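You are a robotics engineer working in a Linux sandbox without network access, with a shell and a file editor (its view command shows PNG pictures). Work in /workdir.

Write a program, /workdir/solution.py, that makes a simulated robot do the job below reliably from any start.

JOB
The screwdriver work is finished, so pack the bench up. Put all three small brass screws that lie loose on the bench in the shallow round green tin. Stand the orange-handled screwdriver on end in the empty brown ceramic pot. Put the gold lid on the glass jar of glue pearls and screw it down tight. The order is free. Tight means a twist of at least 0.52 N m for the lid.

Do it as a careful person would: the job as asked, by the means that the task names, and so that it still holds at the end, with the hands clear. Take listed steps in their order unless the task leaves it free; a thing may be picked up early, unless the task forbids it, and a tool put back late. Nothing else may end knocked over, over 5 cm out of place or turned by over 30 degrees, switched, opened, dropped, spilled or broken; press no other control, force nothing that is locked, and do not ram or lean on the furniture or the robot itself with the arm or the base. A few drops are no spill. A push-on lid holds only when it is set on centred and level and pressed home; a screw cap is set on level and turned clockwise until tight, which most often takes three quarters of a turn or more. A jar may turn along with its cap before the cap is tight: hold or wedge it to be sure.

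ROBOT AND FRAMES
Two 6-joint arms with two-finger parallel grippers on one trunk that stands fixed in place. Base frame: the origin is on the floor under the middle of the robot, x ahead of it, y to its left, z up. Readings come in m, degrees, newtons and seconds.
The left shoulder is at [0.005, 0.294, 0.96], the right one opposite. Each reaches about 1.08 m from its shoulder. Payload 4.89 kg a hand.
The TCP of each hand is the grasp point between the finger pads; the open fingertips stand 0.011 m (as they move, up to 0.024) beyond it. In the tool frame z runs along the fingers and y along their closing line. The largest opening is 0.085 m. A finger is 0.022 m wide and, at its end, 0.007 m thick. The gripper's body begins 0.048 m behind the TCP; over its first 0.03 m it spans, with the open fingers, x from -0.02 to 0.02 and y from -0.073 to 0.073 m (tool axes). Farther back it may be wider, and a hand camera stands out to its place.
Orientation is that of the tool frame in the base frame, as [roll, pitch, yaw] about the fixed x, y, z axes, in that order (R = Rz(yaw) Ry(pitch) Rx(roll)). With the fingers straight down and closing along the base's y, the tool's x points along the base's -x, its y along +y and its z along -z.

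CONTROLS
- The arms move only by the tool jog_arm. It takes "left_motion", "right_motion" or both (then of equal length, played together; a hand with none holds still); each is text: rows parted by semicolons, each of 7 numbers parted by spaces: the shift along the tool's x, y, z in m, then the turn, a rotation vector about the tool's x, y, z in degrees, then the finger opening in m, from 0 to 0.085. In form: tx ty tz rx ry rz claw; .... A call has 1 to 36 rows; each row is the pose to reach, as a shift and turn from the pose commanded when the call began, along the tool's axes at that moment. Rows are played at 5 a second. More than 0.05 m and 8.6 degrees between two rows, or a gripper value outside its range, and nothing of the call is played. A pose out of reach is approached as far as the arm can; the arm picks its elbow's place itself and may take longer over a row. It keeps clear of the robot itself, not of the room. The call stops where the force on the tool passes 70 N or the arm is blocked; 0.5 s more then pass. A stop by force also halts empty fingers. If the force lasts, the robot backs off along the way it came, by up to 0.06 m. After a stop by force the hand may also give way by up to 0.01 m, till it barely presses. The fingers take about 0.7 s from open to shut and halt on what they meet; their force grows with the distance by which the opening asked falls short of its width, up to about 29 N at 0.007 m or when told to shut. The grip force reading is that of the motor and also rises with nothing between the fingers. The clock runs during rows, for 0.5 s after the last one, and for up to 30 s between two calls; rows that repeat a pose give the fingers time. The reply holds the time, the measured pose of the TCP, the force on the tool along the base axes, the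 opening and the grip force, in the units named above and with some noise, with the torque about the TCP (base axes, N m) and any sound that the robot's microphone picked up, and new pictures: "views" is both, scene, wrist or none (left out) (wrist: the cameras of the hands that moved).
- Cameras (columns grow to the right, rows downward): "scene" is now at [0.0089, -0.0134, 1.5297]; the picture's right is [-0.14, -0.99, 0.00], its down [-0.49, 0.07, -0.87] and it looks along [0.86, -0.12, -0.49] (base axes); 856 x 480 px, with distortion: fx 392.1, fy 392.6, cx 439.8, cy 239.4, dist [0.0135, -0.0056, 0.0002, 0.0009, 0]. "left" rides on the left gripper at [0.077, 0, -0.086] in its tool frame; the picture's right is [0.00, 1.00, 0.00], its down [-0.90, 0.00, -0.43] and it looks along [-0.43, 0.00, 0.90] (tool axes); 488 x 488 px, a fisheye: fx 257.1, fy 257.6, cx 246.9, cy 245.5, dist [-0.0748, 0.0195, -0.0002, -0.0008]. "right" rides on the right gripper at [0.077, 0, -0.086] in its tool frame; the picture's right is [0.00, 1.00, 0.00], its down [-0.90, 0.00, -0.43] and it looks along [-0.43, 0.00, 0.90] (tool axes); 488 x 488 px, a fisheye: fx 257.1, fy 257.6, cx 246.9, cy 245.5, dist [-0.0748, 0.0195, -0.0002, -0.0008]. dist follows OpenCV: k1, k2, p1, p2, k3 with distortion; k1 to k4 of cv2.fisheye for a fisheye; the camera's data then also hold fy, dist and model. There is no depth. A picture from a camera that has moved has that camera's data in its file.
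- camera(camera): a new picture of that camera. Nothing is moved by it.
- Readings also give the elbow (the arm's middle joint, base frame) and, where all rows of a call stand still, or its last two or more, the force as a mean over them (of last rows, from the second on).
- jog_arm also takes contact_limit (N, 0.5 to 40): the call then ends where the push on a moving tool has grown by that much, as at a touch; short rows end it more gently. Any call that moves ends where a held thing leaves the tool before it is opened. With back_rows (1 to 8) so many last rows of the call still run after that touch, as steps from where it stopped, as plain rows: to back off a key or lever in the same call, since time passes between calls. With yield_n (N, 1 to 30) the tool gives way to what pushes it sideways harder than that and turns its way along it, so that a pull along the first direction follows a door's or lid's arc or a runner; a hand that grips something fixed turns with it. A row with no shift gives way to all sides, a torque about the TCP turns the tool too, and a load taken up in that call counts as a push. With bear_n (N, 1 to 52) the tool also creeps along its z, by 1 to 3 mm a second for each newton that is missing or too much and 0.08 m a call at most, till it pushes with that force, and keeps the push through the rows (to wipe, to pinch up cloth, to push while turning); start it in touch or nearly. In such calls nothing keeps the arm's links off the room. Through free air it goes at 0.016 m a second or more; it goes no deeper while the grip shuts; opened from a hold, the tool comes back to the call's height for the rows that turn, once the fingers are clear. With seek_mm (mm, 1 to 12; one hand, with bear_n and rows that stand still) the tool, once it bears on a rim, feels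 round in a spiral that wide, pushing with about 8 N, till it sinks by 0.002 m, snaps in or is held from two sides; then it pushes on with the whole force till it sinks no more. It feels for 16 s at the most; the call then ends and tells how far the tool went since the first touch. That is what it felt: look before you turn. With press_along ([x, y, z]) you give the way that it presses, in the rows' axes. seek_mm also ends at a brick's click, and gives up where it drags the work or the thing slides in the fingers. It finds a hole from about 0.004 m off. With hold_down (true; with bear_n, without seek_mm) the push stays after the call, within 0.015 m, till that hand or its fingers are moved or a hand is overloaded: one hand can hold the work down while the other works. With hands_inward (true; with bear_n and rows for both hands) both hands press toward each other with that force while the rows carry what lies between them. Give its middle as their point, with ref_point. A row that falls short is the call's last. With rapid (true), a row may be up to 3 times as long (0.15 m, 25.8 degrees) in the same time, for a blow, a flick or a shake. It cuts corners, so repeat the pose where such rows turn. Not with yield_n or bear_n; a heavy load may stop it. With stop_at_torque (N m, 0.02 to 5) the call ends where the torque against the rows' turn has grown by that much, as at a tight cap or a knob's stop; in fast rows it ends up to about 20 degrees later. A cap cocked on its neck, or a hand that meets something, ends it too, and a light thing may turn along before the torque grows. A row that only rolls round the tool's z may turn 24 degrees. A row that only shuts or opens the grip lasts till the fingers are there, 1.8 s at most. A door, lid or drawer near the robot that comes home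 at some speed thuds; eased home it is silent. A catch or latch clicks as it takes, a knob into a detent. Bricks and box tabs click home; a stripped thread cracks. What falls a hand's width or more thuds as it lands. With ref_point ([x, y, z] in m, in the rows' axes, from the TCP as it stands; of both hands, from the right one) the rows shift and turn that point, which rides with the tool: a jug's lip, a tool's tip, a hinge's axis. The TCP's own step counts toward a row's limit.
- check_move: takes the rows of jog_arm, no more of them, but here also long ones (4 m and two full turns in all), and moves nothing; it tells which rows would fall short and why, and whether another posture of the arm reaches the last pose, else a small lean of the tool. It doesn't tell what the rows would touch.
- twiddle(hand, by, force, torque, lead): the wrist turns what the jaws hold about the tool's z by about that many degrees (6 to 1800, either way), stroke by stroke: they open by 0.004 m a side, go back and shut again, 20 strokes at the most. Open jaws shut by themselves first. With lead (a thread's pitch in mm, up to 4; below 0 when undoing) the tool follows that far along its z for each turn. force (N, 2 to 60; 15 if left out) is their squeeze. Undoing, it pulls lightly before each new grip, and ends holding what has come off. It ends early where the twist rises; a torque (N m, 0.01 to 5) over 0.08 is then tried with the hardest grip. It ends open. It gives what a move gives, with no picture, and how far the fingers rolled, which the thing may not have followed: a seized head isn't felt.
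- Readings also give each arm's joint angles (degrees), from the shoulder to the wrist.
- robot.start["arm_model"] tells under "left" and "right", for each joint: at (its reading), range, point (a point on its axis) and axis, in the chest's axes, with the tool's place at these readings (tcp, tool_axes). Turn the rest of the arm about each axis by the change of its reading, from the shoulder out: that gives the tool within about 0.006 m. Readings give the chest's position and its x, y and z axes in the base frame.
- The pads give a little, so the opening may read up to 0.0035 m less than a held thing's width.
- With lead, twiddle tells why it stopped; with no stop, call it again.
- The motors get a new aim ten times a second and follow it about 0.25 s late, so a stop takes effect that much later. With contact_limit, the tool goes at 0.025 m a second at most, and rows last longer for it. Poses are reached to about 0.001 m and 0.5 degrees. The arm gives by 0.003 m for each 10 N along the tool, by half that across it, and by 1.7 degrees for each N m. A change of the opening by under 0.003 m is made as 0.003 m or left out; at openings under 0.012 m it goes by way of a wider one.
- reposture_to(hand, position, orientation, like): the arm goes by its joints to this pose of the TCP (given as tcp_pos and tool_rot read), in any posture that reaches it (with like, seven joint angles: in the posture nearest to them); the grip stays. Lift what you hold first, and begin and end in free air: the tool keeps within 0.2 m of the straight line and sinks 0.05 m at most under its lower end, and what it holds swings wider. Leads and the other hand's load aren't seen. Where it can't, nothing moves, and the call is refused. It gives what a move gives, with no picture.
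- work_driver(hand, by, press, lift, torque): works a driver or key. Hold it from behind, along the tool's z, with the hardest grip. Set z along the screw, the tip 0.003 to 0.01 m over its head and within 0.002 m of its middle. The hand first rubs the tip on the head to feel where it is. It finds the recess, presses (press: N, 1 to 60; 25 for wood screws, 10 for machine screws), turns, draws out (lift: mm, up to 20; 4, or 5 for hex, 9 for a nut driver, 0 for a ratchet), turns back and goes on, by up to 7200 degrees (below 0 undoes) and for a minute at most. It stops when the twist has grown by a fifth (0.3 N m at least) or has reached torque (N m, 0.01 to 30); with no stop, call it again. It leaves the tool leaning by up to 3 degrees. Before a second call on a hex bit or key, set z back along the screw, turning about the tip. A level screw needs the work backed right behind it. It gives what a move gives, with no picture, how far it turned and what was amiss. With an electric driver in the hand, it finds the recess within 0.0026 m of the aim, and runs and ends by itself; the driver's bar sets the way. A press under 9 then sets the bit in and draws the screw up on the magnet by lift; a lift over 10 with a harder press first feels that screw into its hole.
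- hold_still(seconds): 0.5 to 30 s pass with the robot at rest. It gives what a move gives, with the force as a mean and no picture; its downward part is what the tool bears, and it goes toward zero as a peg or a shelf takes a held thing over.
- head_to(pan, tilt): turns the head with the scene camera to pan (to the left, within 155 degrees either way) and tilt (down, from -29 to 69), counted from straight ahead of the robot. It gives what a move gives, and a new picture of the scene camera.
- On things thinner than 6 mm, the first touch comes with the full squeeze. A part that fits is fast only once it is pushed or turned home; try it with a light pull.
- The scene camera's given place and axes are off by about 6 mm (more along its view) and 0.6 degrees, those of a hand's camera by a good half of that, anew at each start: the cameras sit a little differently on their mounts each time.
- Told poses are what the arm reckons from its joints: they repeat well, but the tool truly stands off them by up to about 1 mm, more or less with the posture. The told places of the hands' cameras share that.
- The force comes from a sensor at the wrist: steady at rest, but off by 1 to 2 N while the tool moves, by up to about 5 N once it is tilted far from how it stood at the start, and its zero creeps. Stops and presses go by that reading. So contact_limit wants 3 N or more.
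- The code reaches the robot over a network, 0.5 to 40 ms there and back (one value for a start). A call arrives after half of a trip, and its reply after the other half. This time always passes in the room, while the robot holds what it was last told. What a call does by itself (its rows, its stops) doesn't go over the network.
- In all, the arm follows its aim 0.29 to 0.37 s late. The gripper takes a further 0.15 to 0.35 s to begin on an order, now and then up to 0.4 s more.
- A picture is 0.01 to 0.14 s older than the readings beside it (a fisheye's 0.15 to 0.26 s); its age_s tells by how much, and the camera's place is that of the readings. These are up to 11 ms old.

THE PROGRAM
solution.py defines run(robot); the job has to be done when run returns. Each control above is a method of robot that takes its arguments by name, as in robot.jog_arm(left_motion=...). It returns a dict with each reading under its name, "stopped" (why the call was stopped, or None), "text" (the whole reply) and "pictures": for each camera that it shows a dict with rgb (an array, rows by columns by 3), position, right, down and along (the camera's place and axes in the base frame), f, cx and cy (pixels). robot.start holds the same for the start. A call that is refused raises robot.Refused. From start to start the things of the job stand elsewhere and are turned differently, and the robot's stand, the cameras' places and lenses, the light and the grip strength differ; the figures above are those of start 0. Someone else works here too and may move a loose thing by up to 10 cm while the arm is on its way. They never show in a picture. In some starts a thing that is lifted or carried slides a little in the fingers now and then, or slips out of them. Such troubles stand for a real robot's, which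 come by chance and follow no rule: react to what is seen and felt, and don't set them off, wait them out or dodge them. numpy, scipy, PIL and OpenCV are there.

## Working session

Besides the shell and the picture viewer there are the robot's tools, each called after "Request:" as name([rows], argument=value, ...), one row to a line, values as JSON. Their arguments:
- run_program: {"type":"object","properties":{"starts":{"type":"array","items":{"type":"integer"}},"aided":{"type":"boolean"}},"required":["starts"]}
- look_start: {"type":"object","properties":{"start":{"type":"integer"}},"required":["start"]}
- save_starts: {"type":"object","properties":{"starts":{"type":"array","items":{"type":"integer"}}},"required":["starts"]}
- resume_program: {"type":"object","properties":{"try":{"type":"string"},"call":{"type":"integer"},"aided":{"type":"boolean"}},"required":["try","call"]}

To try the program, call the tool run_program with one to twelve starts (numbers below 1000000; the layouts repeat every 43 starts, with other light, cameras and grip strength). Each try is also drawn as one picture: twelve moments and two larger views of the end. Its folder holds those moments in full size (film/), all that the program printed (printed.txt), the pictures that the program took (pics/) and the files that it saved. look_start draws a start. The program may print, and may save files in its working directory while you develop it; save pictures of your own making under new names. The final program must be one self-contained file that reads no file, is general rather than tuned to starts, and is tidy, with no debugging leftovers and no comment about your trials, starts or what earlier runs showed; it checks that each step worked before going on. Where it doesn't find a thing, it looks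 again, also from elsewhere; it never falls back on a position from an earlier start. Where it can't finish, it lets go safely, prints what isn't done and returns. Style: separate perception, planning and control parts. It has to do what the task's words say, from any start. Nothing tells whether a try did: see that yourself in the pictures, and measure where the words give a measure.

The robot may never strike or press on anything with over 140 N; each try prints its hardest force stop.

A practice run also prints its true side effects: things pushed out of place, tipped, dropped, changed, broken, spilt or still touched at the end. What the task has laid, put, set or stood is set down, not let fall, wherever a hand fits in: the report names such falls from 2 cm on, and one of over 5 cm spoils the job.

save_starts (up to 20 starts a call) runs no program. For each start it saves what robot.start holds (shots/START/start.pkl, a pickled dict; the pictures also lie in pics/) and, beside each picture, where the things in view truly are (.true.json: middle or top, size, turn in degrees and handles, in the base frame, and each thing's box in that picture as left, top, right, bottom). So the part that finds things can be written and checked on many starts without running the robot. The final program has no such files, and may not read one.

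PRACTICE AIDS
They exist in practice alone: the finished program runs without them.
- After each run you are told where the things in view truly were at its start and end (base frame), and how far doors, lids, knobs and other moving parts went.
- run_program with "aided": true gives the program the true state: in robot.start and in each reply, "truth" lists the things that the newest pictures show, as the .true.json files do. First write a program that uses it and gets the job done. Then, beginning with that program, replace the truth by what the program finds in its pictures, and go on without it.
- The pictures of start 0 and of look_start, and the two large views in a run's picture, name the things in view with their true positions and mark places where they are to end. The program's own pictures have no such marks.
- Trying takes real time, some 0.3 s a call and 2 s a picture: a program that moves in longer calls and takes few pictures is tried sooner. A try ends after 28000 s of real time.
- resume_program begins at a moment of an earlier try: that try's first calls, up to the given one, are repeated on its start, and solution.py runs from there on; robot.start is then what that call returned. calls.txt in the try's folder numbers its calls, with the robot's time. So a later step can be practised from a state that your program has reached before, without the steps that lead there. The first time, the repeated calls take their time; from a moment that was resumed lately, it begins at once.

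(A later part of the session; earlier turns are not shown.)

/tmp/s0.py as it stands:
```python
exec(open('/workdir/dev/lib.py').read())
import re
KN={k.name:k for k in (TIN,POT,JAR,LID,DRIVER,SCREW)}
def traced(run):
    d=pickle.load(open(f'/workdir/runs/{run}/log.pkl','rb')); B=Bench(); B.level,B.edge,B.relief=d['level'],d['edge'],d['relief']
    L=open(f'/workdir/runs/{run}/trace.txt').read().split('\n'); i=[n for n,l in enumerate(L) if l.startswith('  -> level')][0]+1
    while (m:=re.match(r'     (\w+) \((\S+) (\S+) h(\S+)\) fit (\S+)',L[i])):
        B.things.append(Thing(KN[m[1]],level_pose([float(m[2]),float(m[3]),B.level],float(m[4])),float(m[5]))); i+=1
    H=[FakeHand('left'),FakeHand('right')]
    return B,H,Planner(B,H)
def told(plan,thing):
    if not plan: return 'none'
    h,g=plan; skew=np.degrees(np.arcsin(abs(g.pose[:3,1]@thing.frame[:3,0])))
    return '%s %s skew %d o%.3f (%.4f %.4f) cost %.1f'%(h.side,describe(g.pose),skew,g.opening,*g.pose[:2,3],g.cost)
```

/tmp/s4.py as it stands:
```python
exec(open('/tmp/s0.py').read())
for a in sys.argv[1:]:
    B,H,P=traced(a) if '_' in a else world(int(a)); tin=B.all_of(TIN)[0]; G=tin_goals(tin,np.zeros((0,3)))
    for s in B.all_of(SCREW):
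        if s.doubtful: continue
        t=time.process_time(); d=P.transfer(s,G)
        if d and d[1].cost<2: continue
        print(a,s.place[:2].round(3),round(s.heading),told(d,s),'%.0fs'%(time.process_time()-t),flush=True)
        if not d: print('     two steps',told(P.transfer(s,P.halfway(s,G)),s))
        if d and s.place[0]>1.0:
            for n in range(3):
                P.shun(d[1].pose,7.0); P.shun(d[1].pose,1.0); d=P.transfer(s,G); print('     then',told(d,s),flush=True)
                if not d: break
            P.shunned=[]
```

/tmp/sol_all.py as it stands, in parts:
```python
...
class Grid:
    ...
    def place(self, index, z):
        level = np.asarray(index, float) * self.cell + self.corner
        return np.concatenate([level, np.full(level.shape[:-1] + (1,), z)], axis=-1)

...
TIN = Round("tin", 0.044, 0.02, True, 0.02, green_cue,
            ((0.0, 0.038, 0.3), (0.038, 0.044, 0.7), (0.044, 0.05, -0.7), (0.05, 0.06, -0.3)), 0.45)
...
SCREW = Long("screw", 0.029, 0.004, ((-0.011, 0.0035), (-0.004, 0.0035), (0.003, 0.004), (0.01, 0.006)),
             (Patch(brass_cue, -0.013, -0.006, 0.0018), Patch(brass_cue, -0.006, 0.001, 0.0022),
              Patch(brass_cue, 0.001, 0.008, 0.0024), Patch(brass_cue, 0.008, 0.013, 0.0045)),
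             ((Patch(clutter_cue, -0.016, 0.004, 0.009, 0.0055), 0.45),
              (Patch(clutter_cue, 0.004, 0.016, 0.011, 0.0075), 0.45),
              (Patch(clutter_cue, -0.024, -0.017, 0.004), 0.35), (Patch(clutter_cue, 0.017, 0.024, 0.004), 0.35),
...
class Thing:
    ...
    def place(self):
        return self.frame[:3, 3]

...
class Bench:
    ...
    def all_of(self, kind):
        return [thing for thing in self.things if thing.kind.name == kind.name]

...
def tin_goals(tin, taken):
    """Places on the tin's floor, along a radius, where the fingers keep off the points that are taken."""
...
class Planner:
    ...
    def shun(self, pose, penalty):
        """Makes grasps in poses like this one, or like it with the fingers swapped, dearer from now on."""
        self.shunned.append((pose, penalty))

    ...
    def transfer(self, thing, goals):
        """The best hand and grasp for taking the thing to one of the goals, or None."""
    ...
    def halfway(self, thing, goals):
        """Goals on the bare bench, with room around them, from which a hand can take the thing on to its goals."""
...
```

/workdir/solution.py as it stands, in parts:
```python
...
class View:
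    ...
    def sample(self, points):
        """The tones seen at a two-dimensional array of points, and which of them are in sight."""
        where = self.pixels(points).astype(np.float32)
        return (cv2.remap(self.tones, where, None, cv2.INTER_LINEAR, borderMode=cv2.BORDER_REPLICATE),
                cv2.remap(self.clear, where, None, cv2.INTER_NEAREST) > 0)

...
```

```bash
cd /workdir && sed -n 118,196p runs/030_start71/trace.txt | cut -c1-220; cat > /tmp/s5.py <<'E'
exec(open('/tmp/s0.py').read())
B,H,P=traced('030_start71'); tin=B.all_of(TIN)[0]; G=tin_goals(tin,np.zeros((0,3)))
for s in B.all_of(SCREW):
    if s.doubtful: continue
    d=P.transfer(s,G)
    print(s.place[:2].round(3),round(s.heading),told(d,s),flush=True)
    if not d: print('     two steps',told(P.transfer(s,P.halfway(s,G)),s))
    if d and s.place[0]>1.0:
        for n in range(5):
            P.shun(d[1].pose,7.0); P.shun(d[1].pose,1.0); d=P.transfer(s,G); print('     then',told(d,s),flush=True)
            if not d: break
        P.shunned=[]
E
OMP_NUM_THREADS=1 timeout 300 python3 /tmp/s5.py
```

```text
review cpu 42
relocate screw cpu 42
  -> screw (1.0285 -0.0385 h70) fit 0.96 err (-1 2) z0.005 yaw-0 tilt0
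pick screw cpu 43
transfer screw cpu 43
  -> right (1.0278 -0.0319 0.0226 h-152 l-40 r0) o0.052 cost 6.7
    62 184s r jog 6  (0.9943 -0.0499 0.0690 h-152 l-40 r0) w0.0525 [1.1, 0.6, 0.1] g0 Tz 0.06 
    63 camera right pic 17
review cpu 48
relocate screw cpu 48
  -> screw (1.0285 -0.0385 h70) fit 0.95 err (-1 2) z0.005 yaw-0 tilt0
transfer screw cpu 49
  -> right (1.0278 -0.0319 0.0226 h-152 l-40 r0) o0.052 cost 6.6
    64 191s r jog 4  (0.9938 -0.0501 0.0683 h-152 l-40 r0) w0.0525 [0.8, 1.2, 1.3] g0 Tz -0.01 
    65 194s r jog 23 c (1.0158 -0.0382 0.0377 h-152 l-40 r0) w0.0525 [0.7, 1.2, 1.0] g0 Tz -0.01 stopped in row 11 (right hand): the force on the tool changed by as much as was asked; the commanded pose now lies on the r
    66 195s r jog 3  (1.0158 -0.0382 0.0377 h-152 l-40 r0) w0.0525 [0.3, 0.5, 1.0] g0 Tz 0.02 
    67 197s r jog 5  (0.9825 -0.0558 0.0838 h-152 l-40 r0) w0.0525 [1.3, 1.2, 0.6] g0 Tz -0.01 
transfer screw cpu 53
  -> right (1.0256 -0.0371 0.0240 h-129 l-48 r0) o0.028 cost 7.4
    68 204s r jog 7  (0.9965 -0.0719 0.0642 h-130 l-48 r0) w0.0283 [0.4, 0.6, 0.9] g0 Tz 0.04 
    69 camera right pic 18
review cpu 57
relocate screw cpu 58
  -> screw (1.0290 -0.0380 h69) fit 0.95 err (-1 2) z0.005 yaw-2 tilt0
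transfer screw cpu 58
  -> right (1.0262 -0.0366 0.0240 h-131 l-48 r0) o0.028 cost 6.7
    70 210s r jog 4  (0.9973 -0.0699 0.0641 h-130 l-48 r0) w0.0283 [0.7, -0.7, 0.9] g0 Tz 0.16 
    71 212s r jog 23 c (1.0134 -0.0517 0.0421 h-130 l-48 r0) w0.0283 [0.3, -0.1, 2.1] g0 Tz 0.08 stopped in row 10 (right hand): the force on the tool changed by as much as was asked; the commanded pose now lies on the r
    72 214s r jog 3  (1.0134 -0.0517 0.0421 h-130 l-48 r0) w0.0283 [0.4, 0.0, 1.7] g0 Tz 0.07 
    73 215s r jog 5  (0.9843 -0.0856 0.0822 h-130 l-48 r0) w0.0283 [1.0, 0.8, 0.5] g0 Tz 0.07 
transfer screw cpu 62
  -> right (1.0235 -0.0391 0.0259 h174 l-40 r-5) o0.040 cost 10.3
    74 226s r jog 25  (0.9841 -0.0612 0.0918 h30 l40 r-2) w0.0403 [0.7, 0.4, 0.4] g0 Tz 0.05 
    75 231s r jog 24  (0.9849 -0.0414 0.0719 h174 l-40 r-5) w0.0403 [0.1, 1.2, 0.4] g0 Tz -0.04 
    76 camera right pic 19
review cpu 67
relocate screw cpu 68
  -> screw (1.0280 -0.0380 h70) fit 0.96 err (-2 2) z0.005 yaw-0 tilt0
transfer screw cpu 68
  -> right (1.0233 -0.0392 0.0252 h176 l-40 r-5) o0.048 cost 8.4
    77 239s r jog 4  (0.9846 -0.0416 0.0708 h176 l-40 r-5) w0.0483 [0.3, 1.3, 0.4] g0 Tz -0.05 
    78 244s r jog 23 c (1.0249 -0.0387 0.0250 h176 l-40 r-5) w0.0483 [0.5, 1.1, 2.2] g1 Tz -0.02 stopped in row 23 (right hand): the force on the tool changed by as much as was asked; the commanded pose now lies on the r
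    79 245s r jog 2  (1.0249 -0.0387 0.0250 h176 l-40 r-5) w0.0483 [1.0, 1.2, 3.3] g0 Tz -0.02 
    80 247s r jog 3  (1.0246 -0.0394 0.0253 h176 l-40 r-5) w0.0427 [0.4, -0.4, 4.0] g1 Tz -0.08 
    81 248s r jog 3  (1.0244 -0.0393 0.0257 h176 l-40 r-5) w0.0360 [0.7, 0.2, 4.5] g1 Tz -0.13 
    82 250s r jog 3  (1.0240 -0.0392 0.0259 h176 l-40 r-5) w0.0304 [-0.3, -0.7, 4.6] g1 Tz -0.07 
    83 252s r jog 3  (1.0244 -0.0390 0.0260 h176 l-40 r-5) w0.0241 [-0.8, -1.6, 5.8] g1 Tz -0.07 
    84 253s r jog 3  (1.0242 -0.0396 0.0260 h176 l-40 r-5) w0.0185 [0.9, -0.8, 5.5] g1 Tz -0.06 
    85 255s r jog 3  (1.0241 -0.0397 0.0258 h176 l-40 r-5) w0.0105 [1.7, -0.6, 5.6] g30 Tz -0.1 
    86 256s r jog 4  (1.0243 -0.0388 0.0408 h176 l-40 r-5) w0.0105 [0.4, 1.6, -0.6] g30 Tz -0.08 
place cpu 73
    87 263s r jog 24  (0.8287 -0.2000 0.1192 h90 l-8 r0) w0.0105 [0.8, 0.3, 0.2] g30 Tz -0.01 
    88 268s r jog 23  (0.7373 -0.3282 0.0697 h5 l-40 r-5) w0.0105 [-0.5, -1.7, -0.5] g30 Tz -0.17 
    89 camera right pic 20
  LOAD screw pic 20 true-expected in tool mm [-3.  8. -6.] tilt 37
review cpu 74
relocate tin cpu 74
  -> tin (0.6992 -0.3188 h0) fit 0.88 err (1 0) z0.010 yaw-150 tilt0
    90 270s r jog 5  (0.7006 -0.3317 0.0702 h5 l-40 r-5) w0.0105 [0.3, -2.3, -1.1] g30 Tz -0.24 
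    91 272s r jog 21 c (0.7002 -0.3315 0.0368 h5 l-40 r-5) w0.0105 [-1.1, -0.8, -0.2] g30 Tz -0.1 stopped in row 10 (right hand): the force on the tool changed by as much as was asked; the commanded pose now lies on the 
    92 274s r jog 3  (0.7002 -0.3315 0.0368 h5 l-40 r-5) w0.0220 [-0.9, -0.9, -0.3] g0 Tz -0.1 
    93 277s r jog 9  (0.7375 -0.3231 0.0832 h5 l-40 r-5) w0.0220 [-0.9, -0.8, -0.5] g0 Tz -0.1 
inspect tin cpu 74
    94 281s r jog 9  (0.7751 -0.3058 0.1141 h10 l0 r0) w0.0851 [-0.4, -0.3, -0.3] g0 Tz 0.0 
    95 camera right pic 21
review cpu 75
relocate tin cpu 75
  -> tin (0.6974 -0.3183 h0) fit 0.87 err (-1 1) z0.010 yaw-150 tilt0
  TIN count 3 area 381 pic 21
seal_jar cpu 76
inspect jar cpu 76
    96 286s r jog 15  (0.7043 0.0721 0.1718 h80 l0 r0) w0.0851 [0.1, -0.7, 0.0] g0 Tz 0.0 
    97 camera right pic 22
review cpu 76
relocate jar cpu 77
  -> jar (0.6899 -0.0044 h0) fit 0.98 err (-1 1) z0.054 yaw-108 tilt0
    98 292s r jog 25  (0.4185 -0.6170 0.3197 h0 l0 r0) w0.0851 [0.5, 0.4, -0.2] g0 Tz 0.02 
capping jar cpu 77
  -> left (0.6867 -0.0006 0.0510 h130 l-80 r0) t0/90 cost 0.0
[0.832 0.065] -76 left h-76 l24 r0 skew 0 o0.028 (0.8346 0.0567) cost 0.9
[ 0.802 -0.144] -117 right h63 l0 r0 skew 0 o0.028 (0.7979 -0.1525) cost 0.2
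```

```bash
cd /workdir && sed -n 18,42p runs/030_start71/trace.txt | cut -c1-160; OMP_NUM_THREADS=1 timeout 300 python3 /tmp/s4.py 28; grep -n "def world" -A22 dev/lib.py
```

```text
    17 43s r jog 16  (0.8331 -0.2725 0.1844 h-110 l0 r0) w0.0851 [-0.3, -0.1, 0.2] g0 Tz 0.0 
    18 camera right pic 7
    19 49s r jog 24  (0.7468 -0.0314 0.1841 h30 l0 r0) w0.0851 [0.6, -0.5, 0.1] g0 Tz -0.02 
    20 camera right pic 8
    21 54s r jog 23  (0.4176 -0.6169 0.3198 h0 l0 r0) w0.0851 [0.3, 0.9, -0.1] g0 Tz 0.0 
find_things cpu 5
  -> level 0.9351 edge 0.622
     tin (0.6978 -0.3190 h0) fit 0.82 err (-0 -0) z0.010 yaw-150 tilt0
     pot (0.6556 -0.1350 h0) fit 0.96 err (-0 1) z0.042 yaw+94 tilt0
     jar (0.6903 -0.0041 h0) fit 0.79 err (-1 1) z0.054 yaw-108 tilt0
     lid (0.7694 0.2494 h0) fit 0.71 err (-1 -1) z0.007 yaw+90 tilt0
     screwdriver (0.6520 0.1905 h-84) fit 0.60 err (-1 -1) z0.015 yaw+1 tilt0
     screw (0.8325 0.0650 h-76) fit 0.82 err (-2 -1) z0.005 yaw-2 tilt0
     screw (0.8020 -0.1445 h-117) fit 0.80 err (-2 -0) z0.005 yaw+1 tilt0
     screw (1.0280 -0.0365 h54) fit 0.46 err (-2 4) z0.005 yaw-17 tilt0
     screw (0.6265 -0.7035 h-80) fit 0.33 err (-178 -560) z0.005 yaw+39 tilt0
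     screw (0.9145 -0.5960 h-88) fit 0.30 err (110 -452) z0.005 yaw+31 tilt0
pack_screws cpu 31
inspect tin cpu 31
    22 88s r jog 18  (0.7750 -0.3190 0.1127 h0 l0 r0) w0.0851 [0.9, 0.4, 0.1] g0 Tz -0.01 
    23 camera right pic 9
review cpu 32
relocate tin cpu 32
  -> tin (0.6973 -0.3184 h0) fit 0.90 err (-1 1) z0.010 yaw-150 tilt0
  TIN count 0 area 0 pic 9
28 [ 1.03 -0.04] 71 right h-152 l-40 r0 skew 43 o0.036 (1.0241 -0.0432) cost 19.8 5s
     then right h176 l-40 r-5 skew 71 o0.040 (1.0232 -0.0414) cost 25.0
     then right h-152 l-40 r0 skew 43 o0.036 (1.0241 -0.0432) cost 35.0
     then right h176 l-40 r-5 skew 71 o0.040 (1.0232 -0.0414) cost 36.4
30:def world(i):
31-    B=Bench(); B.level,B.edge,B.relief=pickle.load(open(f'/workdir/dev/benches/{i}.pkl','rb'))
32-    for t in pickle.load(open(f'/workdir/dev/data/{i}.pkl','rb'))['truth']:
33-        if t['name'] in KINDS: B.things.append(Thing(KINDS[t['name']],level_pose(at_height(t['centre'],B.level),t['yaw'])))
34-    H=[FakeHand('left'),FakeHand('right')]
35-    return B,H,Planner(B,H)
36-def describe(T):
37-    y,l,r=Rotation.from_matrix(T[:3,:3]).as_euler('xyz',degrees=True)[::-1]
38-    return 'h%d l%d r%d'%(wrap(y-180),round(l),round(wrap(180-r)))
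```

```bash
cd /workdir && python3 - <<'E'
def fix(f,fn):
    s=open(f).read(); open(f,'w').write(fn(s))
fix('src/10_geometry.py',lambda s:s.rstrip('\n')+'\n')
fix('src/30_arm.py',lambda s:'\n'+s.rstrip('\n')+'\n')
E
./build.sh; python3 - <<'E'
import ast,re,collections,random
s=open('/workdir/solution.py').read()
print('triple blanks',len(re.findall(r'\n\n\n\n',s)))
t=ast.parse(s)
names=collections.Counter(re.findall(r'[A-Za-z_]\w*',s))
for n in ast.walk(t):
    if isinstance(n,(ast.FunctionDef,ast.ClassDef)) and names[n.name]<2: print('unused',n.name)
    if isinstance(n,ast.Name) and isinstance(n.ctx,ast.Store) and names[n.id]<2: print('unused var',n.id)
random.seed(20261225)
L=[42]+random.sample(range(300,100000),11)
print(L,[x%43 for x in L])
E
rm -rf /tmp/src_041; cp -r src /tmp/src_041; cp solution.py /tmp/solution_041.py
```

```text
2112 solution.py
triple blanks 0
unused __getitem__
[42, 51911, 98486, 12071, 34213, 22655, 40534, 22463, 83997, 10698, 46071, 77055] [42, 10, 16, 31, 28, 37, 28, 17, 18, 34, 18, 42]
```

Request:
run_program(starts=[42,51911,98486,12071,34213,22655,40534,22463,83997,10698,46071,77055])

```text
start 42: the program ran to its end; ended at 454 s after 179 calls; force stops 0; side effects: none; picture: runs/041_start42/film.png
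truly, at the start (base frame, m): spare capstan middle [0.744, -0.078, 0.94], turned 77.0 degrees; green tin middle [0.812, -0.369, 0.945], turned 170.0 degrees; spare capstan middle [0.683, -0.166, 0.94], turned 170.0 degrees; cross screwdriver middle [0.657, -0.015, 0.95], turned -92.0 degrees; brush jar middle [0.742, 0.028, 0.977], turned 43.0 degrees; jar of glue pearls middle [0.673, 0.268, 0.989], turned -20.0 degrees
truly, at the end (base frame, m): spare capstan middle [0.79, -0.374, 0.941], turned 68.0 degrees; green tin middle [0.812, -0.369, 0.945], turned 170.0 degrees; spare capstan middle [0.827, -0.38, 0.942], turned 115.0 degrees; cross screwdriver middle [0.753, 0.045, 1.04], turned 61.0 degrees; brush jar middle [0.742, 0.027, 0.977], turned 43.0 degrees; jar of glue pearls middle [0.672, 0.265, 0.989], turned -24.0 degrees
truly, parts that move: glue pot switch turns from -14 (shut) to 14 (open) degrees: -14 at the start, -14 to -14 on the way, -14 at the end; kitchen scale tare button slides from 0 (shut) to 2 (open) mm: -0 at the start, -0 to -0 on the way, -0 at the end; liner thermometer needle turns from 0 (shut) to 270 (open) degrees: 0 at the start, 0 to 0 on the way, 0 at the end; jacket thermometer needle turns from 0 (shut) to 270 (open) degrees: 0 at the start, 0 to 0 on the way, 0 at the end
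Done: all three screws in the tin.
The lid is tight at 0.75 N m.
Done: the lid tight on the jar, and the jar in its place.
Done: the screwdriver on end in the pot.

start 51911: the program ran to its end; ended at 800 s after 287 calls; force stops 0; side effects: none; picture: runs/041_start51911/film.png
truly, at the start (base frame, m): spare capstan middle [0.677, -0.257, 0.94], turned 170.0 degrees; green tin middle [0.764, -0.442, 0.945], turned -167.0 degrees; cross screwdriver middle [0.656, -0.049, 0.95], turned 81.0 degrees; brush jar middle [0.822, -0.163, 0.977], turned 82.0 degrees; jar of glue pearls middle [0.763, 0.333, 0.989], turned -165.0 degrees
truly, at the end (base frame, m): green tin middle [0.764, -0.442, 0.945], turned -167.0 degrees; cross screwdriver middle [0.817, -0.168, 1.04], turned -132.0 degrees; brush jar middle [0.822, -0.163, 0.977], turned 83.0 degrees; jar of glue pearls middle [0.761, 0.334, 0.989], turned -164.0 degrees
truly, parts that move: glue pot switch turns from -14 (shut) to 14 (open) degrees: -14 at the start, -14 to -14 on the way, -14 at the end; kitchen scale tare button slides from 0 (shut) to 2 (open) mm: -0 at the start, -0 to -0 on the way, -0 at the end; liner thermometer needle turns from 0 (shut) to 270 (open) degrees: 0 at the start, 0 to 0 on the way, 0 at the end; jacket thermometer needle turns from 0 (shut) to 270 (open) degrees: 0 at the start, 0 to 0 on the way, 0 at the end
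Trouble: the screw slipped in the fingers.
Trouble: no further screw was found lying on the bench.
Trouble: no further screw was found lying on the bench.
Done: all three screws in the tin.
The lid is tight at 0.75 N m.
Done: the lid tight on the jar, and the jar in its place.
Done: the screwdriver on end in the pot.

start 98486: the program ran to its end; ended at 1466 s after 460 calls; force stops 0; side effects: none; picture: runs/041_start98486/film.png
truly, at the start (base frame, m): green tin middle [0.828, -0.293, 0.945], turned -7.0 degrees; spare capstan middle [0.655, -0.341, 0.94], turned 31.0 degrees; spare capstan middle [0.652, 0.147, 0.94], turned 78.0 degrees; cross screwdriver middle [0.71, 0.11, 0.95], turned -90.0 degrees; brush jar middle [0.786, 0.097, 0.977], turned -68.0 degrees; jar of glue pearls middle [0.79, 0.192, 0.989], turned 90.0 degrees
truly, at the end (base frame, m): spare capstan middle [0.846, -0.292, 0.941], turned 174.0 degrees; green tin middle [0.828, -0.294, 0.945], turned -7.0 degrees; spare capstan middle [0.823, -0.312, 0.941], turned 123.0 degrees; spare capstan middle [0.807, -0.29, 0.942], turned 30.0 degrees; cross screwdriver middle [0.792, 0.037, 0.949], turned -26.0 degrees; brush jar middle [0.786, 0.097, 0.977], turned -68.0 degrees; jar of glue pearls middle [0.789, 0.191, 0.989], turned 87.0 degrees
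truly, parts that move: kitchen scale tare button slides from 0 (shut) to 2 (open) mm: -0 at the start, -0 to -0 on the way, -0 at the end; glue pot switch turns from -14 (shut) to 14 (open) degrees: -14 at the start, -14 to -14 on the way, -14 at the end; jacket thermometer needle turns from 0 (shut) to 270 (open) degrees: 0 at the start, 0 to 0 on the way, 0 at the end
Trouble: the screw slipped in the fingers.
Done: all three screws in the tin.
The lid is tight at 0.72 N m.
Done: the lid tight on the jar, and the jar in its place.
Trouble: the screwdriver slipped in the fingers.
Trouble: no hand can take the screwdriver where it belongs.
Trouble: no hand can take the screwdriver where it belongs.
Trouble: no hand can take the screwdriver where it belongs.
Trouble: no hand can take the screwdriver where it belongs.
Trouble: no hand can take the screwdriver where it belongs.
Trouble: no hand can take the screwdriver where it belongs.
Trouble: no hand can take the screwdriver where it belongs.
Trouble: no hand can take the screwdriver where it belongs.
Not done: the screwdriver on end in the pot.

start 12071: the program ran to its end; ended at 474 s after 194 calls; force stops 0; side effects: none; picture: runs/041_start12071/film.png
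truly, at the start (base frame, m): green tin middle [0.727, -0.33, 0.945], turned -133.0 degrees; cross screwdriver middle [0.71, 0.06, 0.95], turned -90.0 degrees; brush jar middle [0.797, 0.034, 0.977], turned -29.0 degrees; jar of glue pearls middle [0.72, 0.356, 0.989], turned -178.0 degrees
truly, at the end (base frame, m): green tin middle [0.727, -0.331, 0.945], turned -133.0 degrees; cross screwdriver middle [0.792, 0.044, 1.04], turned 118.0 degrees; brush jar middle [0.795, 0.036, 0.977], turned -29.0 degrees; jar of glue pearls middle [0.716, 0.359, 0.989], turned -176.0 degrees; lid middle [0.716, 0.359, 1.039], turned -5.0 degrees
truly, parts that move: glue pot switch turns from -14 (shut) to 14 (open) degrees: -14 at the start, -14 to -14 on the way, -14 at the end; kitchen scale tare button slides from 0 (shut) to 2 (open) mm: -0 at the start, -0 to -0 on the way, -0 at the end; liner thermometer needle turns from 0 (shut) to 270 (open) degrees: 0 at the start, 0 to 0 on the way, 0 at the end; jacket thermometer needle turns from 0 (shut) to 270 (open) degrees: 0 at the start, 0 to 0 on the way, 0 at the end
Done: all three screws in the tin.
The lid is tight at 0.79 N m.
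Done: the lid tight on the jar, and the jar in its place.
Done: the screwdriver on end in the pot.

start 34213: the program ran to its end; ended at 549 s after 225 calls; force stops 0; side effects: none; picture: runs/041_start34213/film.png
truly, at the start (base frame, m): green tin middle [0.698, -0.319, 0.945], turned 150.0 degrees; spare capstan middle [0.804, -0.144, 0.94], turned -119.0 degrees; spare capstan middle [0.834, 0.066, 0.94], turned -75.0 degrees; cross screwdriver middle [0.653, 0.192, 0.95], turned -85.0 degrees; brush jar middle [0.656, -0.136, 0.977], turned -94.0 degrees; jar of glue pearls middle [0.691, -0.005, 0.989], turned 108.0 degrees
truly, at the end (base frame, m): spare capstan middle [0.717, -0.326, 0.943], turned -121.0 degrees; green tin middle [0.698, -0.318, 0.945], turned 150.0 degrees; spare capstan middle [0.714, -0.309, 0.944], turned -161.0 degrees; spare capstan middle [0.684, -0.308, 0.941], turned -159.0 degrees; cross screwdriver middle [0.67, -0.141, 1.041], turned -16.0 degrees; brush jar middle [0.656, -0.136, 0.977], turned -94.0 degrees; jar of glue pearls middle [0.691, -0.007, 0.989], turned 108.0 degrees
truly, parts that move: kitchen scale tare button slides from 0 (shut) to 2 (open) mm: -0 at the start, -0 to -0 on the way, -0 at the end; glue pot switch turns from -14 (shut) to 14 (open) degrees: -14 at the start, -14 to -14 on the way, -14 at the end; jacket thermometer needle turns from 0 (shut) to 270 (open) degrees: 0 at the start, 0 to 0 on the way, 0 at the end
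Done: all three screws in the tin.
The lid is tight at 0.76 N m.
Done: the lid tight on the jar, and the jar in its place.
Done: the screwdriver on end in the pot.

start 22655: the program ran to its end; ended at 559 s after 224 calls; force stops 0; side effects: none; picture: runs/041_start22655/film.png
truly, at the start (base frame, m): green tin middle [0.837, -0.324, 0.945], turned 102.0 degrees; spare capstan middle [0.664, -0.138, 0.94], turned 87.0 degrees; spare capstan middle [0.679, -0.077, 0.94], turned -4.0 degrees; cross screwdriver middle [0.674, 0.137, 0.95], turned -113.0 degrees; brush jar middle [0.787, 0.054, 0.977], turned -82.0 degrees; jar of glue pearls middle [0.771, 0.383, 0.989], turned -81.0 degrees
truly, at the end (base frame, m): green tin middle [0.837, -0.322, 0.945], turned 102.0 degrees; cross screwdriver middle [0.794, 0.041, 1.041], turned -53.0 degrees; brush jar middle [0.787, 0.054, 0.977], turned -82.0 degrees; jar of glue pearls middle [0.773, 0.381, 0.989], turned -91.0 degrees
truly, parts that move: glue pot switch turns from -14 (shut) to 14 (open) degrees: -14 at the start, -14 to -14 on the way, -14 at the end; kitchen scale tare button slides from 0 (shut) to 2 (open) mm: -0 at the start, -0 to -0 on the way, -0 at the end; jacket thermometer needle turns from 0 (shut) to 270 (open) degrees: 0 at the start, 0 to 0 on the way, 0 at the end; white piano key one turns from 0 (shut) to 2 (open) degrees: -0 at the start, -0 to -0 on the way, -0 at the end
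Done: all three screws in the tin.
The lid is tight at 0.73 N m.
Done: the lid tight on the jar, and the jar in its place.
Done: the screwdriver on end in the pot.

start 40534: the program ran to its end; ended at 797 s after 295 calls; force stops 0; side effects: none; picture: runs/041_start40534/film.png
truly, at the start (base frame, m): green tin middle [0.698, -0.319, 0.945], turned 151.0 degrees; spare capstan middle [0.834, 0.066, 0.94], turned -75.0 degrees; cross screwdriver middle [0.653, 0.192, 0.95], turned -85.0 degrees; brush jar middle [0.656, -0.136, 0.977], turned -94.0 degrees; jar of glue pearls middle [0.691, -0.005, 0.989], turned 108.0 degrees
truly, at the end (base frame, m): green tin middle [0.694, -0.318, 0.945], turned 150.0 degrees; spare capstan middle [0.685, -0.333, 0.941], turned 61.0 degrees; spare capstan middle [0.699, -0.3, 0.944], turned -98.0 degrees; cross screwdriver middle [0.637, -0.128, 1.04], turned 159.0 degrees; brush jar middle [0.656, -0.136, 0.977], turned -94.0 degrees; jar of glue pearls middle [0.69, -0.003, 0.989], turned 110.0 degrees
truly, parts that move: kitchen scale tare button slides from 0 (shut) to 2 (open) mm: -0 at the start, -0 to -0 on the way, -0 at the end; glue pot switch turns from -14 (shut) to 14 (open) degrees: -14 at the start, -14 to -14 on the way, -14 at the end; jacket thermometer needle turns from 0 (shut) to 270 (open) degrees: 0 at the start, 0 to 0 on the way, 0 at the end; liner thermometer needle turns from 0 (shut) to 270 (open) degrees: 0 at the start, 0 to 0 on the way, 0 at the end
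Trouble: the screw slipped in the fingers.
Trouble: the screw does not show where it was expected.
Done: all three screws in the tin.
The lid is tight at 0.73 N m.
Done: the lid tight on the jar, and the jar in its place.
Done: the screwdriver on end in the pot.

start 22463: the program ran to its end; ended at 469 s after 182 calls; force stops 0; side effects: none; picture: runs/041_start22463/film.png
truly, at the start (base frame, m): green tin middle [0.859, -0.402, 0.945], turned -64.0 degrees; cross screwdriver middle [0.737, 0.003, 0.95], turned -67.0 degrees; brush jar middle [0.867, 0.005, 0.977], turned 126.0 degrees; jar of glue pearls middle [0.726, 0.336, 0.989], turned 37.0 degrees
truly, at the end (base frame, m): green tin middle [0.858, -0.404, 0.945], turned -64.0 degrees; cross screwdriver middle [0.861, 0.006, 1.04], turned 155.0 degrees; brush jar middle [0.867, 0.005, 0.977], turned 126.0 degrees; jar of glue pearls middle [0.724, 0.336, 0.989], turned 35.0 degrees
truly, parts that move: glue pot switch turns from -14 (shut) to 14 (open) degrees: -14 at the start, -14 to -14 on the way, -14 at the end; kitchen scale tare button slides from 0 (shut) to 2 (open) mm: -0 at the start, -0 to -0 on the way, -0 at the end; liner thermometer needle turns from 0 (shut) to 270 (open) degrees: 0 at the start, 0 to 0 on the way, 0 at the end; jacket thermometer needle turns from 0 (shut) to 270 (open) degrees: 0 at the start, 0 to 0 on the way, 0 at the end
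Done: all three screws in the tin.
The lid is tight at 0.75 N m.
Done: the lid tight on the jar, and the jar in its place.
Done: the screwdriver on end in the pot.

start 83997: the program ran to its end; ended at 641 s after 252 calls; force stops 0; side effects: none; picture: runs/041_start83997/film.png
truly, at the start (base frame, m): green tin middle [0.872, -0.534, 0.945], turned 76.0 degrees; cross screwdriver middle [0.699, 0.036, 0.95], turned -94.0 degrees; brush jar middle [0.889, -0.24, 0.977], turned 6.0 degrees; jar of glue pearls middle [0.858, 0.017, 0.989], turned 111.0 degrees
truly, at the end (base frame, m): green tin middle [0.872, -0.534, 0.945], turned 76.0 degrees; cross screwdriver middle [0.885, -0.236, 1.04], turned 140.0 degrees; brush jar middle [0.889, -0.239, 0.977], turned 8.0 degrees; jar of glue pearls middle [0.858, 0.017, 0.989], turned 107.0 degrees
truly, parts that move: kitchen scale tare button slides from 0 (shut) to 2 (open) mm: -0 at the start, -0 to -0 on the way, -0 at the end; glue pot switch turns from -14 (shut) to 14 (open) degrees: -14 at the start, -14 to -14 on the way, -14 at the end; jacket thermometer needle turns from 0 (shut) to 270 (open) degrees: 0 at the start, 0 to 0 on the way, 0 at the end
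Done: all three screws in the tin.
The lid is tight at 0.75 N m.
Done: the lid tight on the jar, and the jar in its place.
Trouble: the screwdriver slipped in the fingers.
Done: the screwdriver on end in the pot.

start 10698: the program ran to its end; ended at 525 s after 197 calls; force stops 0; side effects: none; picture: runs/041_start10698/film.png
truly, at the start (base frame, m): spare capstan middle [0.777, -0.2, 0.94], turned 71.0 degrees; green tin middle [0.716, -0.428, 0.945], turned 40.0 degrees; spare capstan middle [0.715, -0.207, 0.94], turned -102.0 degrees; spare capstan middle [0.814, -0.024, 0.94], turned 89.0 degrees; cross screwdriver middle [0.61, 0.062, 0.95], turned 80.0 degrees; brush jar middle [0.734, -0.098, 0.977], turned -47.0 degrees; jar of glue pearls middle [0.738, 0.065, 0.989], turned 126.0 degrees; lid middle [0.72, 0.2, 0.942], turned -90.0 degrees
truly, at the end (base frame, m): spare capstan middle [0.706, -0.443, 0.944], turned 59.0 degrees; green tin middle [0.716, -0.428, 0.945], turned 39.0 degrees; spare capstan middle [0.721, -0.409, 0.944], turned -121.0 degrees; cross screwdriver middle [0.749, -0.098, 1.041], turned 2.0 degrees; brush jar middle [0.734, -0.099, 0.977], turned -48.0 degrees; jar of glue pearls middle [0.739, 0.063, 0.989], turned 125.0 degrees; polishing rag middle [0.712, 0.695, 0.938], its own corners [[0.601, 0.782, 0.938], [0.628, 0.585, 0.941], [0.823, 0.611, 0.939], [0.799, 0.805, 0.938]], 100% lying open
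truly, parts that move: kitchen scale tare button slides from 0 (shut) to 2 (open) mm: -0 at the start, -0 to -0 on the way, -0 at the end; glue pot switch turns from -14 (shut) to 14 (open) degrees: -14 at the start, -14 to -14 on the way, -14 at the end; jacket thermometer needle turns from 0 (shut) to 270 (open) degrees: 0 at the start, 0 to 0 on the way, 0 at the end
Done: all three screws in the tin.
The lid is tight at 0.74 N m.
Done: the lid tight on the jar, and the jar in its place.
Done: the screwdriver on end in the pot.

start 46071: the program ran to its end; ended at 631 s after 238 calls; force stops 0; side effects: none; picture: runs/041_start46071/film.png
truly, at the start (base frame, m): green tin middle [0.872, -0.534, 0.945], turned 76.0 degrees; spare capstan middle [0.731, -0.228, 0.94], turned -169.0 degrees; cross screwdriver middle [0.699, 0.036, 0.95], turned -94.0 degrees; brush jar middle [0.889, -0.24, 0.977], turned 6.0 degrees; jar of glue pearls middle [0.858, 0.017, 0.989], turned 111.0 degrees
truly, at the end (base frame, m): green tin middle [0.872, -0.534, 0.945], turned 76.0 degrees; cross screwdriver middle [0.874, -0.226, 1.04], turned 137.0 degrees; brush jar middle [0.889, -0.24, 0.977], turned 6.0 degrees; jar of glue pearls middle [0.858, 0.017, 0.989], turned 114.0 degrees
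truly, parts that move: glue pot switch turns from -14 (shut) to 14 (open) degrees: -14 at the start, -14 to -14 on the way, -14 at the end; kitchen scale tare button slides from 0 (shut) to 2 (open) mm: -0 at the start, -0 to -0 on the way, -0 at the end; jacket thermometer needle turns from 0 (shut) to 270 (open) degrees: 0 at the start, 0 to 0 on the way, 0 at the end
Done: all three screws in the tin.
The lid is tight at 0.78 N m.
Done: the lid tight on the jar, and the jar in its place.
Trouble: the screwdriver slipped in the fingers.
Done: the screwdriver on end in the pot.

start 77055: the program ran to its end; ended at 460 s after 178 calls; force stops 0; side effects: none; picture: runs/041_start77055/film.png
truly, at the start (base frame, m): spare capstan middle [0.744, -0.078, 0.94], turned 77.0 degrees; green tin middle [0.812, -0.369, 0.945], turned 170.0 degrees; spare capstan middle [0.683, -0.166, 0.94], turned 170.0 degrees; cross screwdriver middle [0.657, -0.015, 0.95], turned -92.0 degrees; brush jar middle [0.742, 0.028, 0.977], turned 43.0 degrees; jar of glue pearls middle [0.673, 0.268, 0.989], turned -20.0 degrees
truly, at the end (base frame, m): green tin middle [0.812, -0.369, 0.945], turned 170.0 degrees; spare capstan middle [0.829, -0.354, 0.944], turned -141.0 degrees; cross screwdriver middle [0.735, 0.016, 1.041], turned -121.0 degrees; brush jar middle [0.741, 0.028, 0.977], turned 42.0 degrees; jar of glue pearls middle [0.671, 0.269, 0.989], turned -21.0 degrees
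truly, parts that move: glue pot switch turns from -14 (shut) to 14 (open) degrees: -14 at the start, -14 to -14 on the way, -14 at the end; kitchen scale tare button slides from 0 (shut) to 2 (open) mm: -0 at the start, -0 to -0 on the way, -0 at the end; jacket thermometer needle turns from 0 (shut) to 270 (open) degrees: 0 at the start, 0 to 0 on the way, 0 at the end
Done: all three screws in the tin.
The lid is tight at 0.74 N m.
Done: the lid tight on the jar, and the jar in its place.
Done: the screwdriver on end in the pot.
```

View /workdir/runs/041_start98486/film.png

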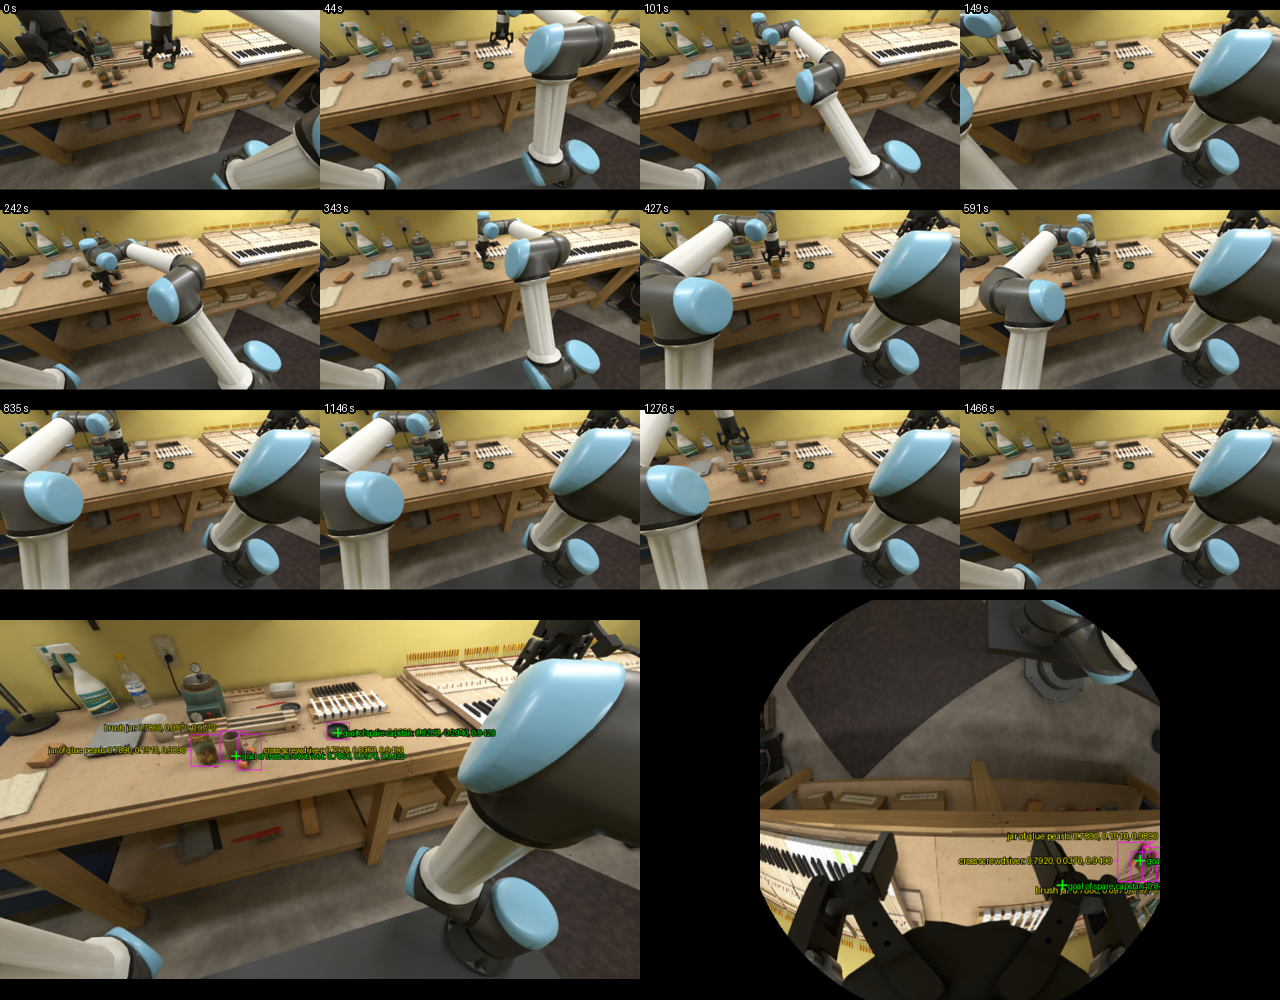

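```bash
cd /workdir; ls runs/041_start98486 runs/041_start98486/film; ls runs/041_start98486/pics | grep png | wc -l; cat dev/show.py; cat /tmp/r0.py; cat /tmp/seq.py; cut -c1-130 runs/041_start98486/calls.txt | sed -n 205,275p
```

```text
runs/041_start98486:
calls.txt
film
film.png
pics
printed.txt
solution.py

runs/041_start98486/film:
00_0s.png
01_44s.png
02_101s.png
03_149s.png
04_242s.png
05_343s.png
06_427s.png
07_591s.png
08_835s.png
09_1146s.png
10_1276s.png
11_1466s.png
152
import sys,glob,cv2,numpy as np
run=sys.argv[1]; cols=int(sys.argv[2]); ims=[]
for a in sys.argv[3:]:
    k,*crop=a.split(':'); im=cv2.imread(glob.glob(f'/workdir/runs/{run}/pics/{int(k):03d}_[lr]*.png')[0])
    if crop:
        x,y,h=map(int,crop[0].split(',')); im=cv2.resize(im[max(y-h,0):y+h,max(x-h,0):x+h],(488,488),interpolation=cv2.INTER_CUBIC)
    cv2.putText(im,k,(5,20),0,0.6,(0,255,255),2); ims.append(im)
while len(ims)%cols: ims.append(ims[0]*0)
cv2.imwrite('/workdir/dev/v.png',np.vstack([np.hstack(ims[i:i+cols]) for i in range(0,len(ims),cols)]))
exec(open('/workdir/dev/lib.py').read())
import json,os
def pic(run,k):
    f=glob.glob(f'/workdir/runs/{run}/pics/{k:03d}_[lr]*.json')[0]; p=json.load(open(f)); p['rgb']=cv2.imread(f[:-4]+'png')[...,::-1].copy(); return p,f.split('_')[-1][:-5]
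def numbers(run): return sorted({int(os.path.basename(f)[:3]) for f in glob.glob(f'/workdir/runs/{run}/pics/*.json')})[1:]
def toolpose(p):
    C=make_pose(p['position'],np.column_stack([p['right'],p['down'],p['along']])); T=C@np.linalg.inv(make_pose(CAMERA_PLACE,CAMERA_AXES))
    T[:3,:3]=Rotation.from_matrix(T[:3,:3]).as_matrix(); return T
def views(run,first,L,n=12,opening=OPEN):
    N=numbers(run); out=[]
    for k in N[N.index(first):][:n]:
        p,s=pic(run,k); v=View(p,L.setdefault(s,Lens(p)),opening); v.rgb=p['rgb']; out.append(v)
    return out
def scene(run,first,lifted=()):
    f=f'/tmp/scene_{run}_{first}.pkl'; B=Bench(); L={}; KS=dict(TIN=TIN,POT=POT,JAR=JAR,LID=LID,SHUT_JAR=SHUT_JAR,FULL_POT=FULL_POT,DRIVER=DRIVER,SCREW=SCREW)
    V=views(run,numbers(run)[0],L)
    if os.path.exists(f):
        m,B.level,B.edge,B.relief,th=pickle.load(open(f,'rb'))
        for s in L: L[s].mount=m[s]
        B.things=[Thing(KS[k],F,fit) for k,F,fit in th]
    else:
        B.calibrate(V); B.find_things(views(run,first,L),defaultdict(list,{k:[0] for k in lifted}),[])
        pickle.dump(({s:L[s].mount for s in L},B.level,B.edge,B.relief,[([k for k in KS if KS[k] is t.kind][0],t.frame,t.fit) for t in B.things]),open(f,'wb'))
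    H=[FakeHand('left'),FakeHand('right')]
    return B,H,Planner(B,H),L
def put(hand,run,k): hand.joints=hand.arm.solve(toolpose(pic(run,k)[0]))
def tell(B): print(round(B.edge,3),[(t.kind.name,*t.place[:2].round(3).tolist(),round(t.heading),round(t.fit,2)) for t in B.things])
import sys,glob,json,numpy as np
run=sys.argv[1]
calls=[l.split() for l in open(f'/workdir/runs/{run}/calls.txt')]
pics=sorted(glob.glob(f'/workdir/runs/{run}/pics/*.json')); pics=[p for p in pics if 'true' not in p]
cam=[c for c in calls if c[-1]=='camera']
print(len(cam),len(pics))
pics=pics[len(pics)-len(cam):]; last=0; out=[]
for c,p in zip(cam,pics):
    j=json.load(open(p)); n=p.split('/')[-1][:-5]
    out.append('%s c%s(+%d) (%.2f %.2f %.2f)'%(n[:5],c[0],int(c[0])-last-1,j['position'][0],j['position'][1],j['position'][2]-0.935)); last=int(c[0])
for i in range(0,len(out),4): print(' | '.join(out[i:i+4]))
205 551.5 s jog_arm
206 552.7 s jog_arm
207 554.4 s jog_arm
208 556.3 s jog_arm
209 558.0 s jog_arm
210 561.3 s jog_arm
211 566.0 s jog_arm
212 570.4 s reposture_to
213 575.7 s jog_arm
214 581.6 s jog_arm
215 581.6 s camera
216 583.9 s jog_arm
217 589.0 s jog_arm
218 591.3 s jog_arm
219 592.8 s jog_arm
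220 598.6 s jog_arm
221 600.8 s jog_arm
222 602.5 s jog_arm
223 605.0 s jog_arm
224 608.4 s jog_arm
225 608.5 s camera
226 611.9 s jog_arm
227 611.9 s camera
228 618.8 s jog_arm
229 623.8 s jog_arm
230 625.5 s jog_arm
231 627.0 s jog_arm
232 630.7 s jog_arm
233 635.0 s jog_arm
234 637.1 s jog_arm
235 639.6 s jog_arm
236 643.7 s jog_arm
237 643.8 s camera
238 646.9 s jog_arm
239 646.9 s camera
240 650.9 s jog_arm
241 650.9 s camera
242 657.1 s jog_arm
243 657.1 s camera
244 659.5 s jog_arm
245 659.5 s camera
246 663.6 s jog_arm
247 663.6 s camera
248 669.0 s jog_arm
249 673.2 s jog_arm
250 673.2 s camera
251 677.2 s jog_arm
252 677.2 s camera
253 682.7 s jog_arm
254 682.7 s camera
255 687.3 s jog_arm
256 687.3 s camera
257 690.5 s jog_arm
258 690.5 s camera
259 694.5 s jog_arm
260 694.6 s camera
261 699.1 s jog_arm
262 733.7 s jog_arm
263 733.8 s camera
264 747.0 s jog_arm
265 747.0 s camera
266 749.8 s jog_arm
267 749.8 s camera
268 752.6 s jog_arm
269 752.6 s camera
270 757.6 s jog_arm
271 757.6 s camera
272 760.1 s jog_arm
273 760.1 s camera
274 764.2 s jog_arm
275 764.2 s camera
```

```bash
cd /workdir && python3 /tmp/seq.py 041_start98486 | sed -n 1,20p
```

```text
149 152
004_l c3(+2) (0.70 0.39 0.27) | 006_l c5(+1) (0.84 0.35 0.27) | 009_l c7(+1) (0.84 0.20 0.27) | 011_l c9(+1) (0.60 0.25 0.27)
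014_l c11(+1) (0.68 0.12 0.27) | 016_l c13(+1) (0.84 0.07 0.27) | 020_r c16(+2) (0.68 -0.52 0.27) | 023_r c18(+1) (0.86 -0.43 0.27)
026_r c20(+1) (0.68 -0.32 0.27) | 028_r c22(+1) (0.86 -0.22 0.27) | 031_r c24(+1) (0.80 -0.09 0.27) | 033_r c26(+1) (0.62 -0.12 0.27)
038_r c29(+2) (0.83 -0.29 0.20) | 041_r c31(+1) (0.75 -0.01 0.16) | 060_l c46(+14) (0.72 0.44 0.27) | 063_l c48(+1) (0.84 0.40 0.27)
065_l c50(+1) (0.86 0.25 0.27) | 068_l c52(+1) (0.62 0.30 0.27) | 070_l c54(+1) (0.70 0.17 0.27) | 072_l c56(+1) (0.86 0.12 0.27)
076_r c59(+2) (0.70 -0.47 0.27) | 079_r c61(+1) (0.88 -0.38 0.27) | 081_r c63(+1) (0.70 -0.27 0.27) | 084_r c65(+1) (0.88 -0.17 0.27)
086_r c67(+1) (0.79 -0.06 0.27) | 088_r c69(+1) (0.64 -0.07 0.27) | 093_r c72(+2) (0.83 -0.29 0.20) | 095_r c74(+1) (0.64 0.08 0.17)
108_r c85(+10) (0.80 -0.30 0.15) | 115_r c91(+5) (0.83 -0.29 0.20) | 117_r c93(+1) (0.68 -0.20 0.17) | 129_r c104(+10) (0.81 -0.29 0.15)
136_r c110(+5) (0.83 -0.29 0.20) | 138_r c112(+1) (0.60 -0.37 0.17) | 151_r c123(+10) (0.83 -0.32 0.15) | 157_r c129(+5) (0.83 -0.29 0.20)
161_l c132(+2) (0.79 0.19 0.26) | 164_l c135(+2) (0.74 0.25 0.23) | 176_l c145(+9) (0.71 0.31 0.17) | 184_l c152(+6) (0.78 -0.03 0.24)
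211_r c177(+24) (0.71 -0.06 0.26) | 216_r c182(+4) (0.71 -0.06 0.26) | 252_l c215(+32) (0.75 0.05 0.23) | 263_l c225(+9) (0.78 0.10 0.23)
265_l c227(+1) (0.64 0.11 0.19) | 276_l c237(+9) (0.73 0.34 0.33) | 278_l c239(+1) (0.79 0.31 0.33) | 280_l c241(+1) (0.89 0.15 0.33)
283_l c243(+1) (0.63 0.20 0.33) | 285_l c245(+1) (0.69 0.08 0.33) | 287_l c247(+1) (0.83 0.04 0.33) | 290_r c250(+2) (0.71 -0.57 0.33)
292_r c252(+1) (0.89 -0.48 0.33) | 294_r c254(+1) (0.71 -0.37 0.33) | 296_r c256(+1) (0.89 -0.27 0.33) | 298_r c258(+1) (0.78 -0.16 0.33)
301_r c260(+1) (0.65 -0.17 0.33) | 305_l c263(+2) (0.78 0.10 0.23) | 307_l c265(+1) (0.67 0.41 0.33) | 309_l c267(+1) (0.79 0.37 0.33)
311_l c269(+1) (0.81 0.22 0.33) | 313_l c271(+1) (0.57 0.27 0.33) | 315_l c273(+1) (0.65 0.14 0.33) | 317_l c275(+1) (0.81 0.09 0.33)
321_r c278(+2) (0.65 -0.50 0.33) | 323_r c280(+1) (0.83 -0.41 0.33) | 325_r c282(+1) (0.65 -0.30 0.33) | 327_r c284(+1) (0.83 -0.20 0.33)
329_r c286(+1) (0.76 -0.08 0.33) | 331_r c288(+1) (0.59 -0.10 0.33) | 335_l c291(+2) (0.78 0.10 0.23) | 337_l c293(+1) (0.70 0.39 0.33)
339_l c295(+1) (0.80 0.35 0.33) | 341_l c297(+1) (0.80 0.22 0.33) | 343_l c299(+1) (0.60 0.25 0.33) | 345_l c301(+1) (0.68 0.12 0.33)
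```

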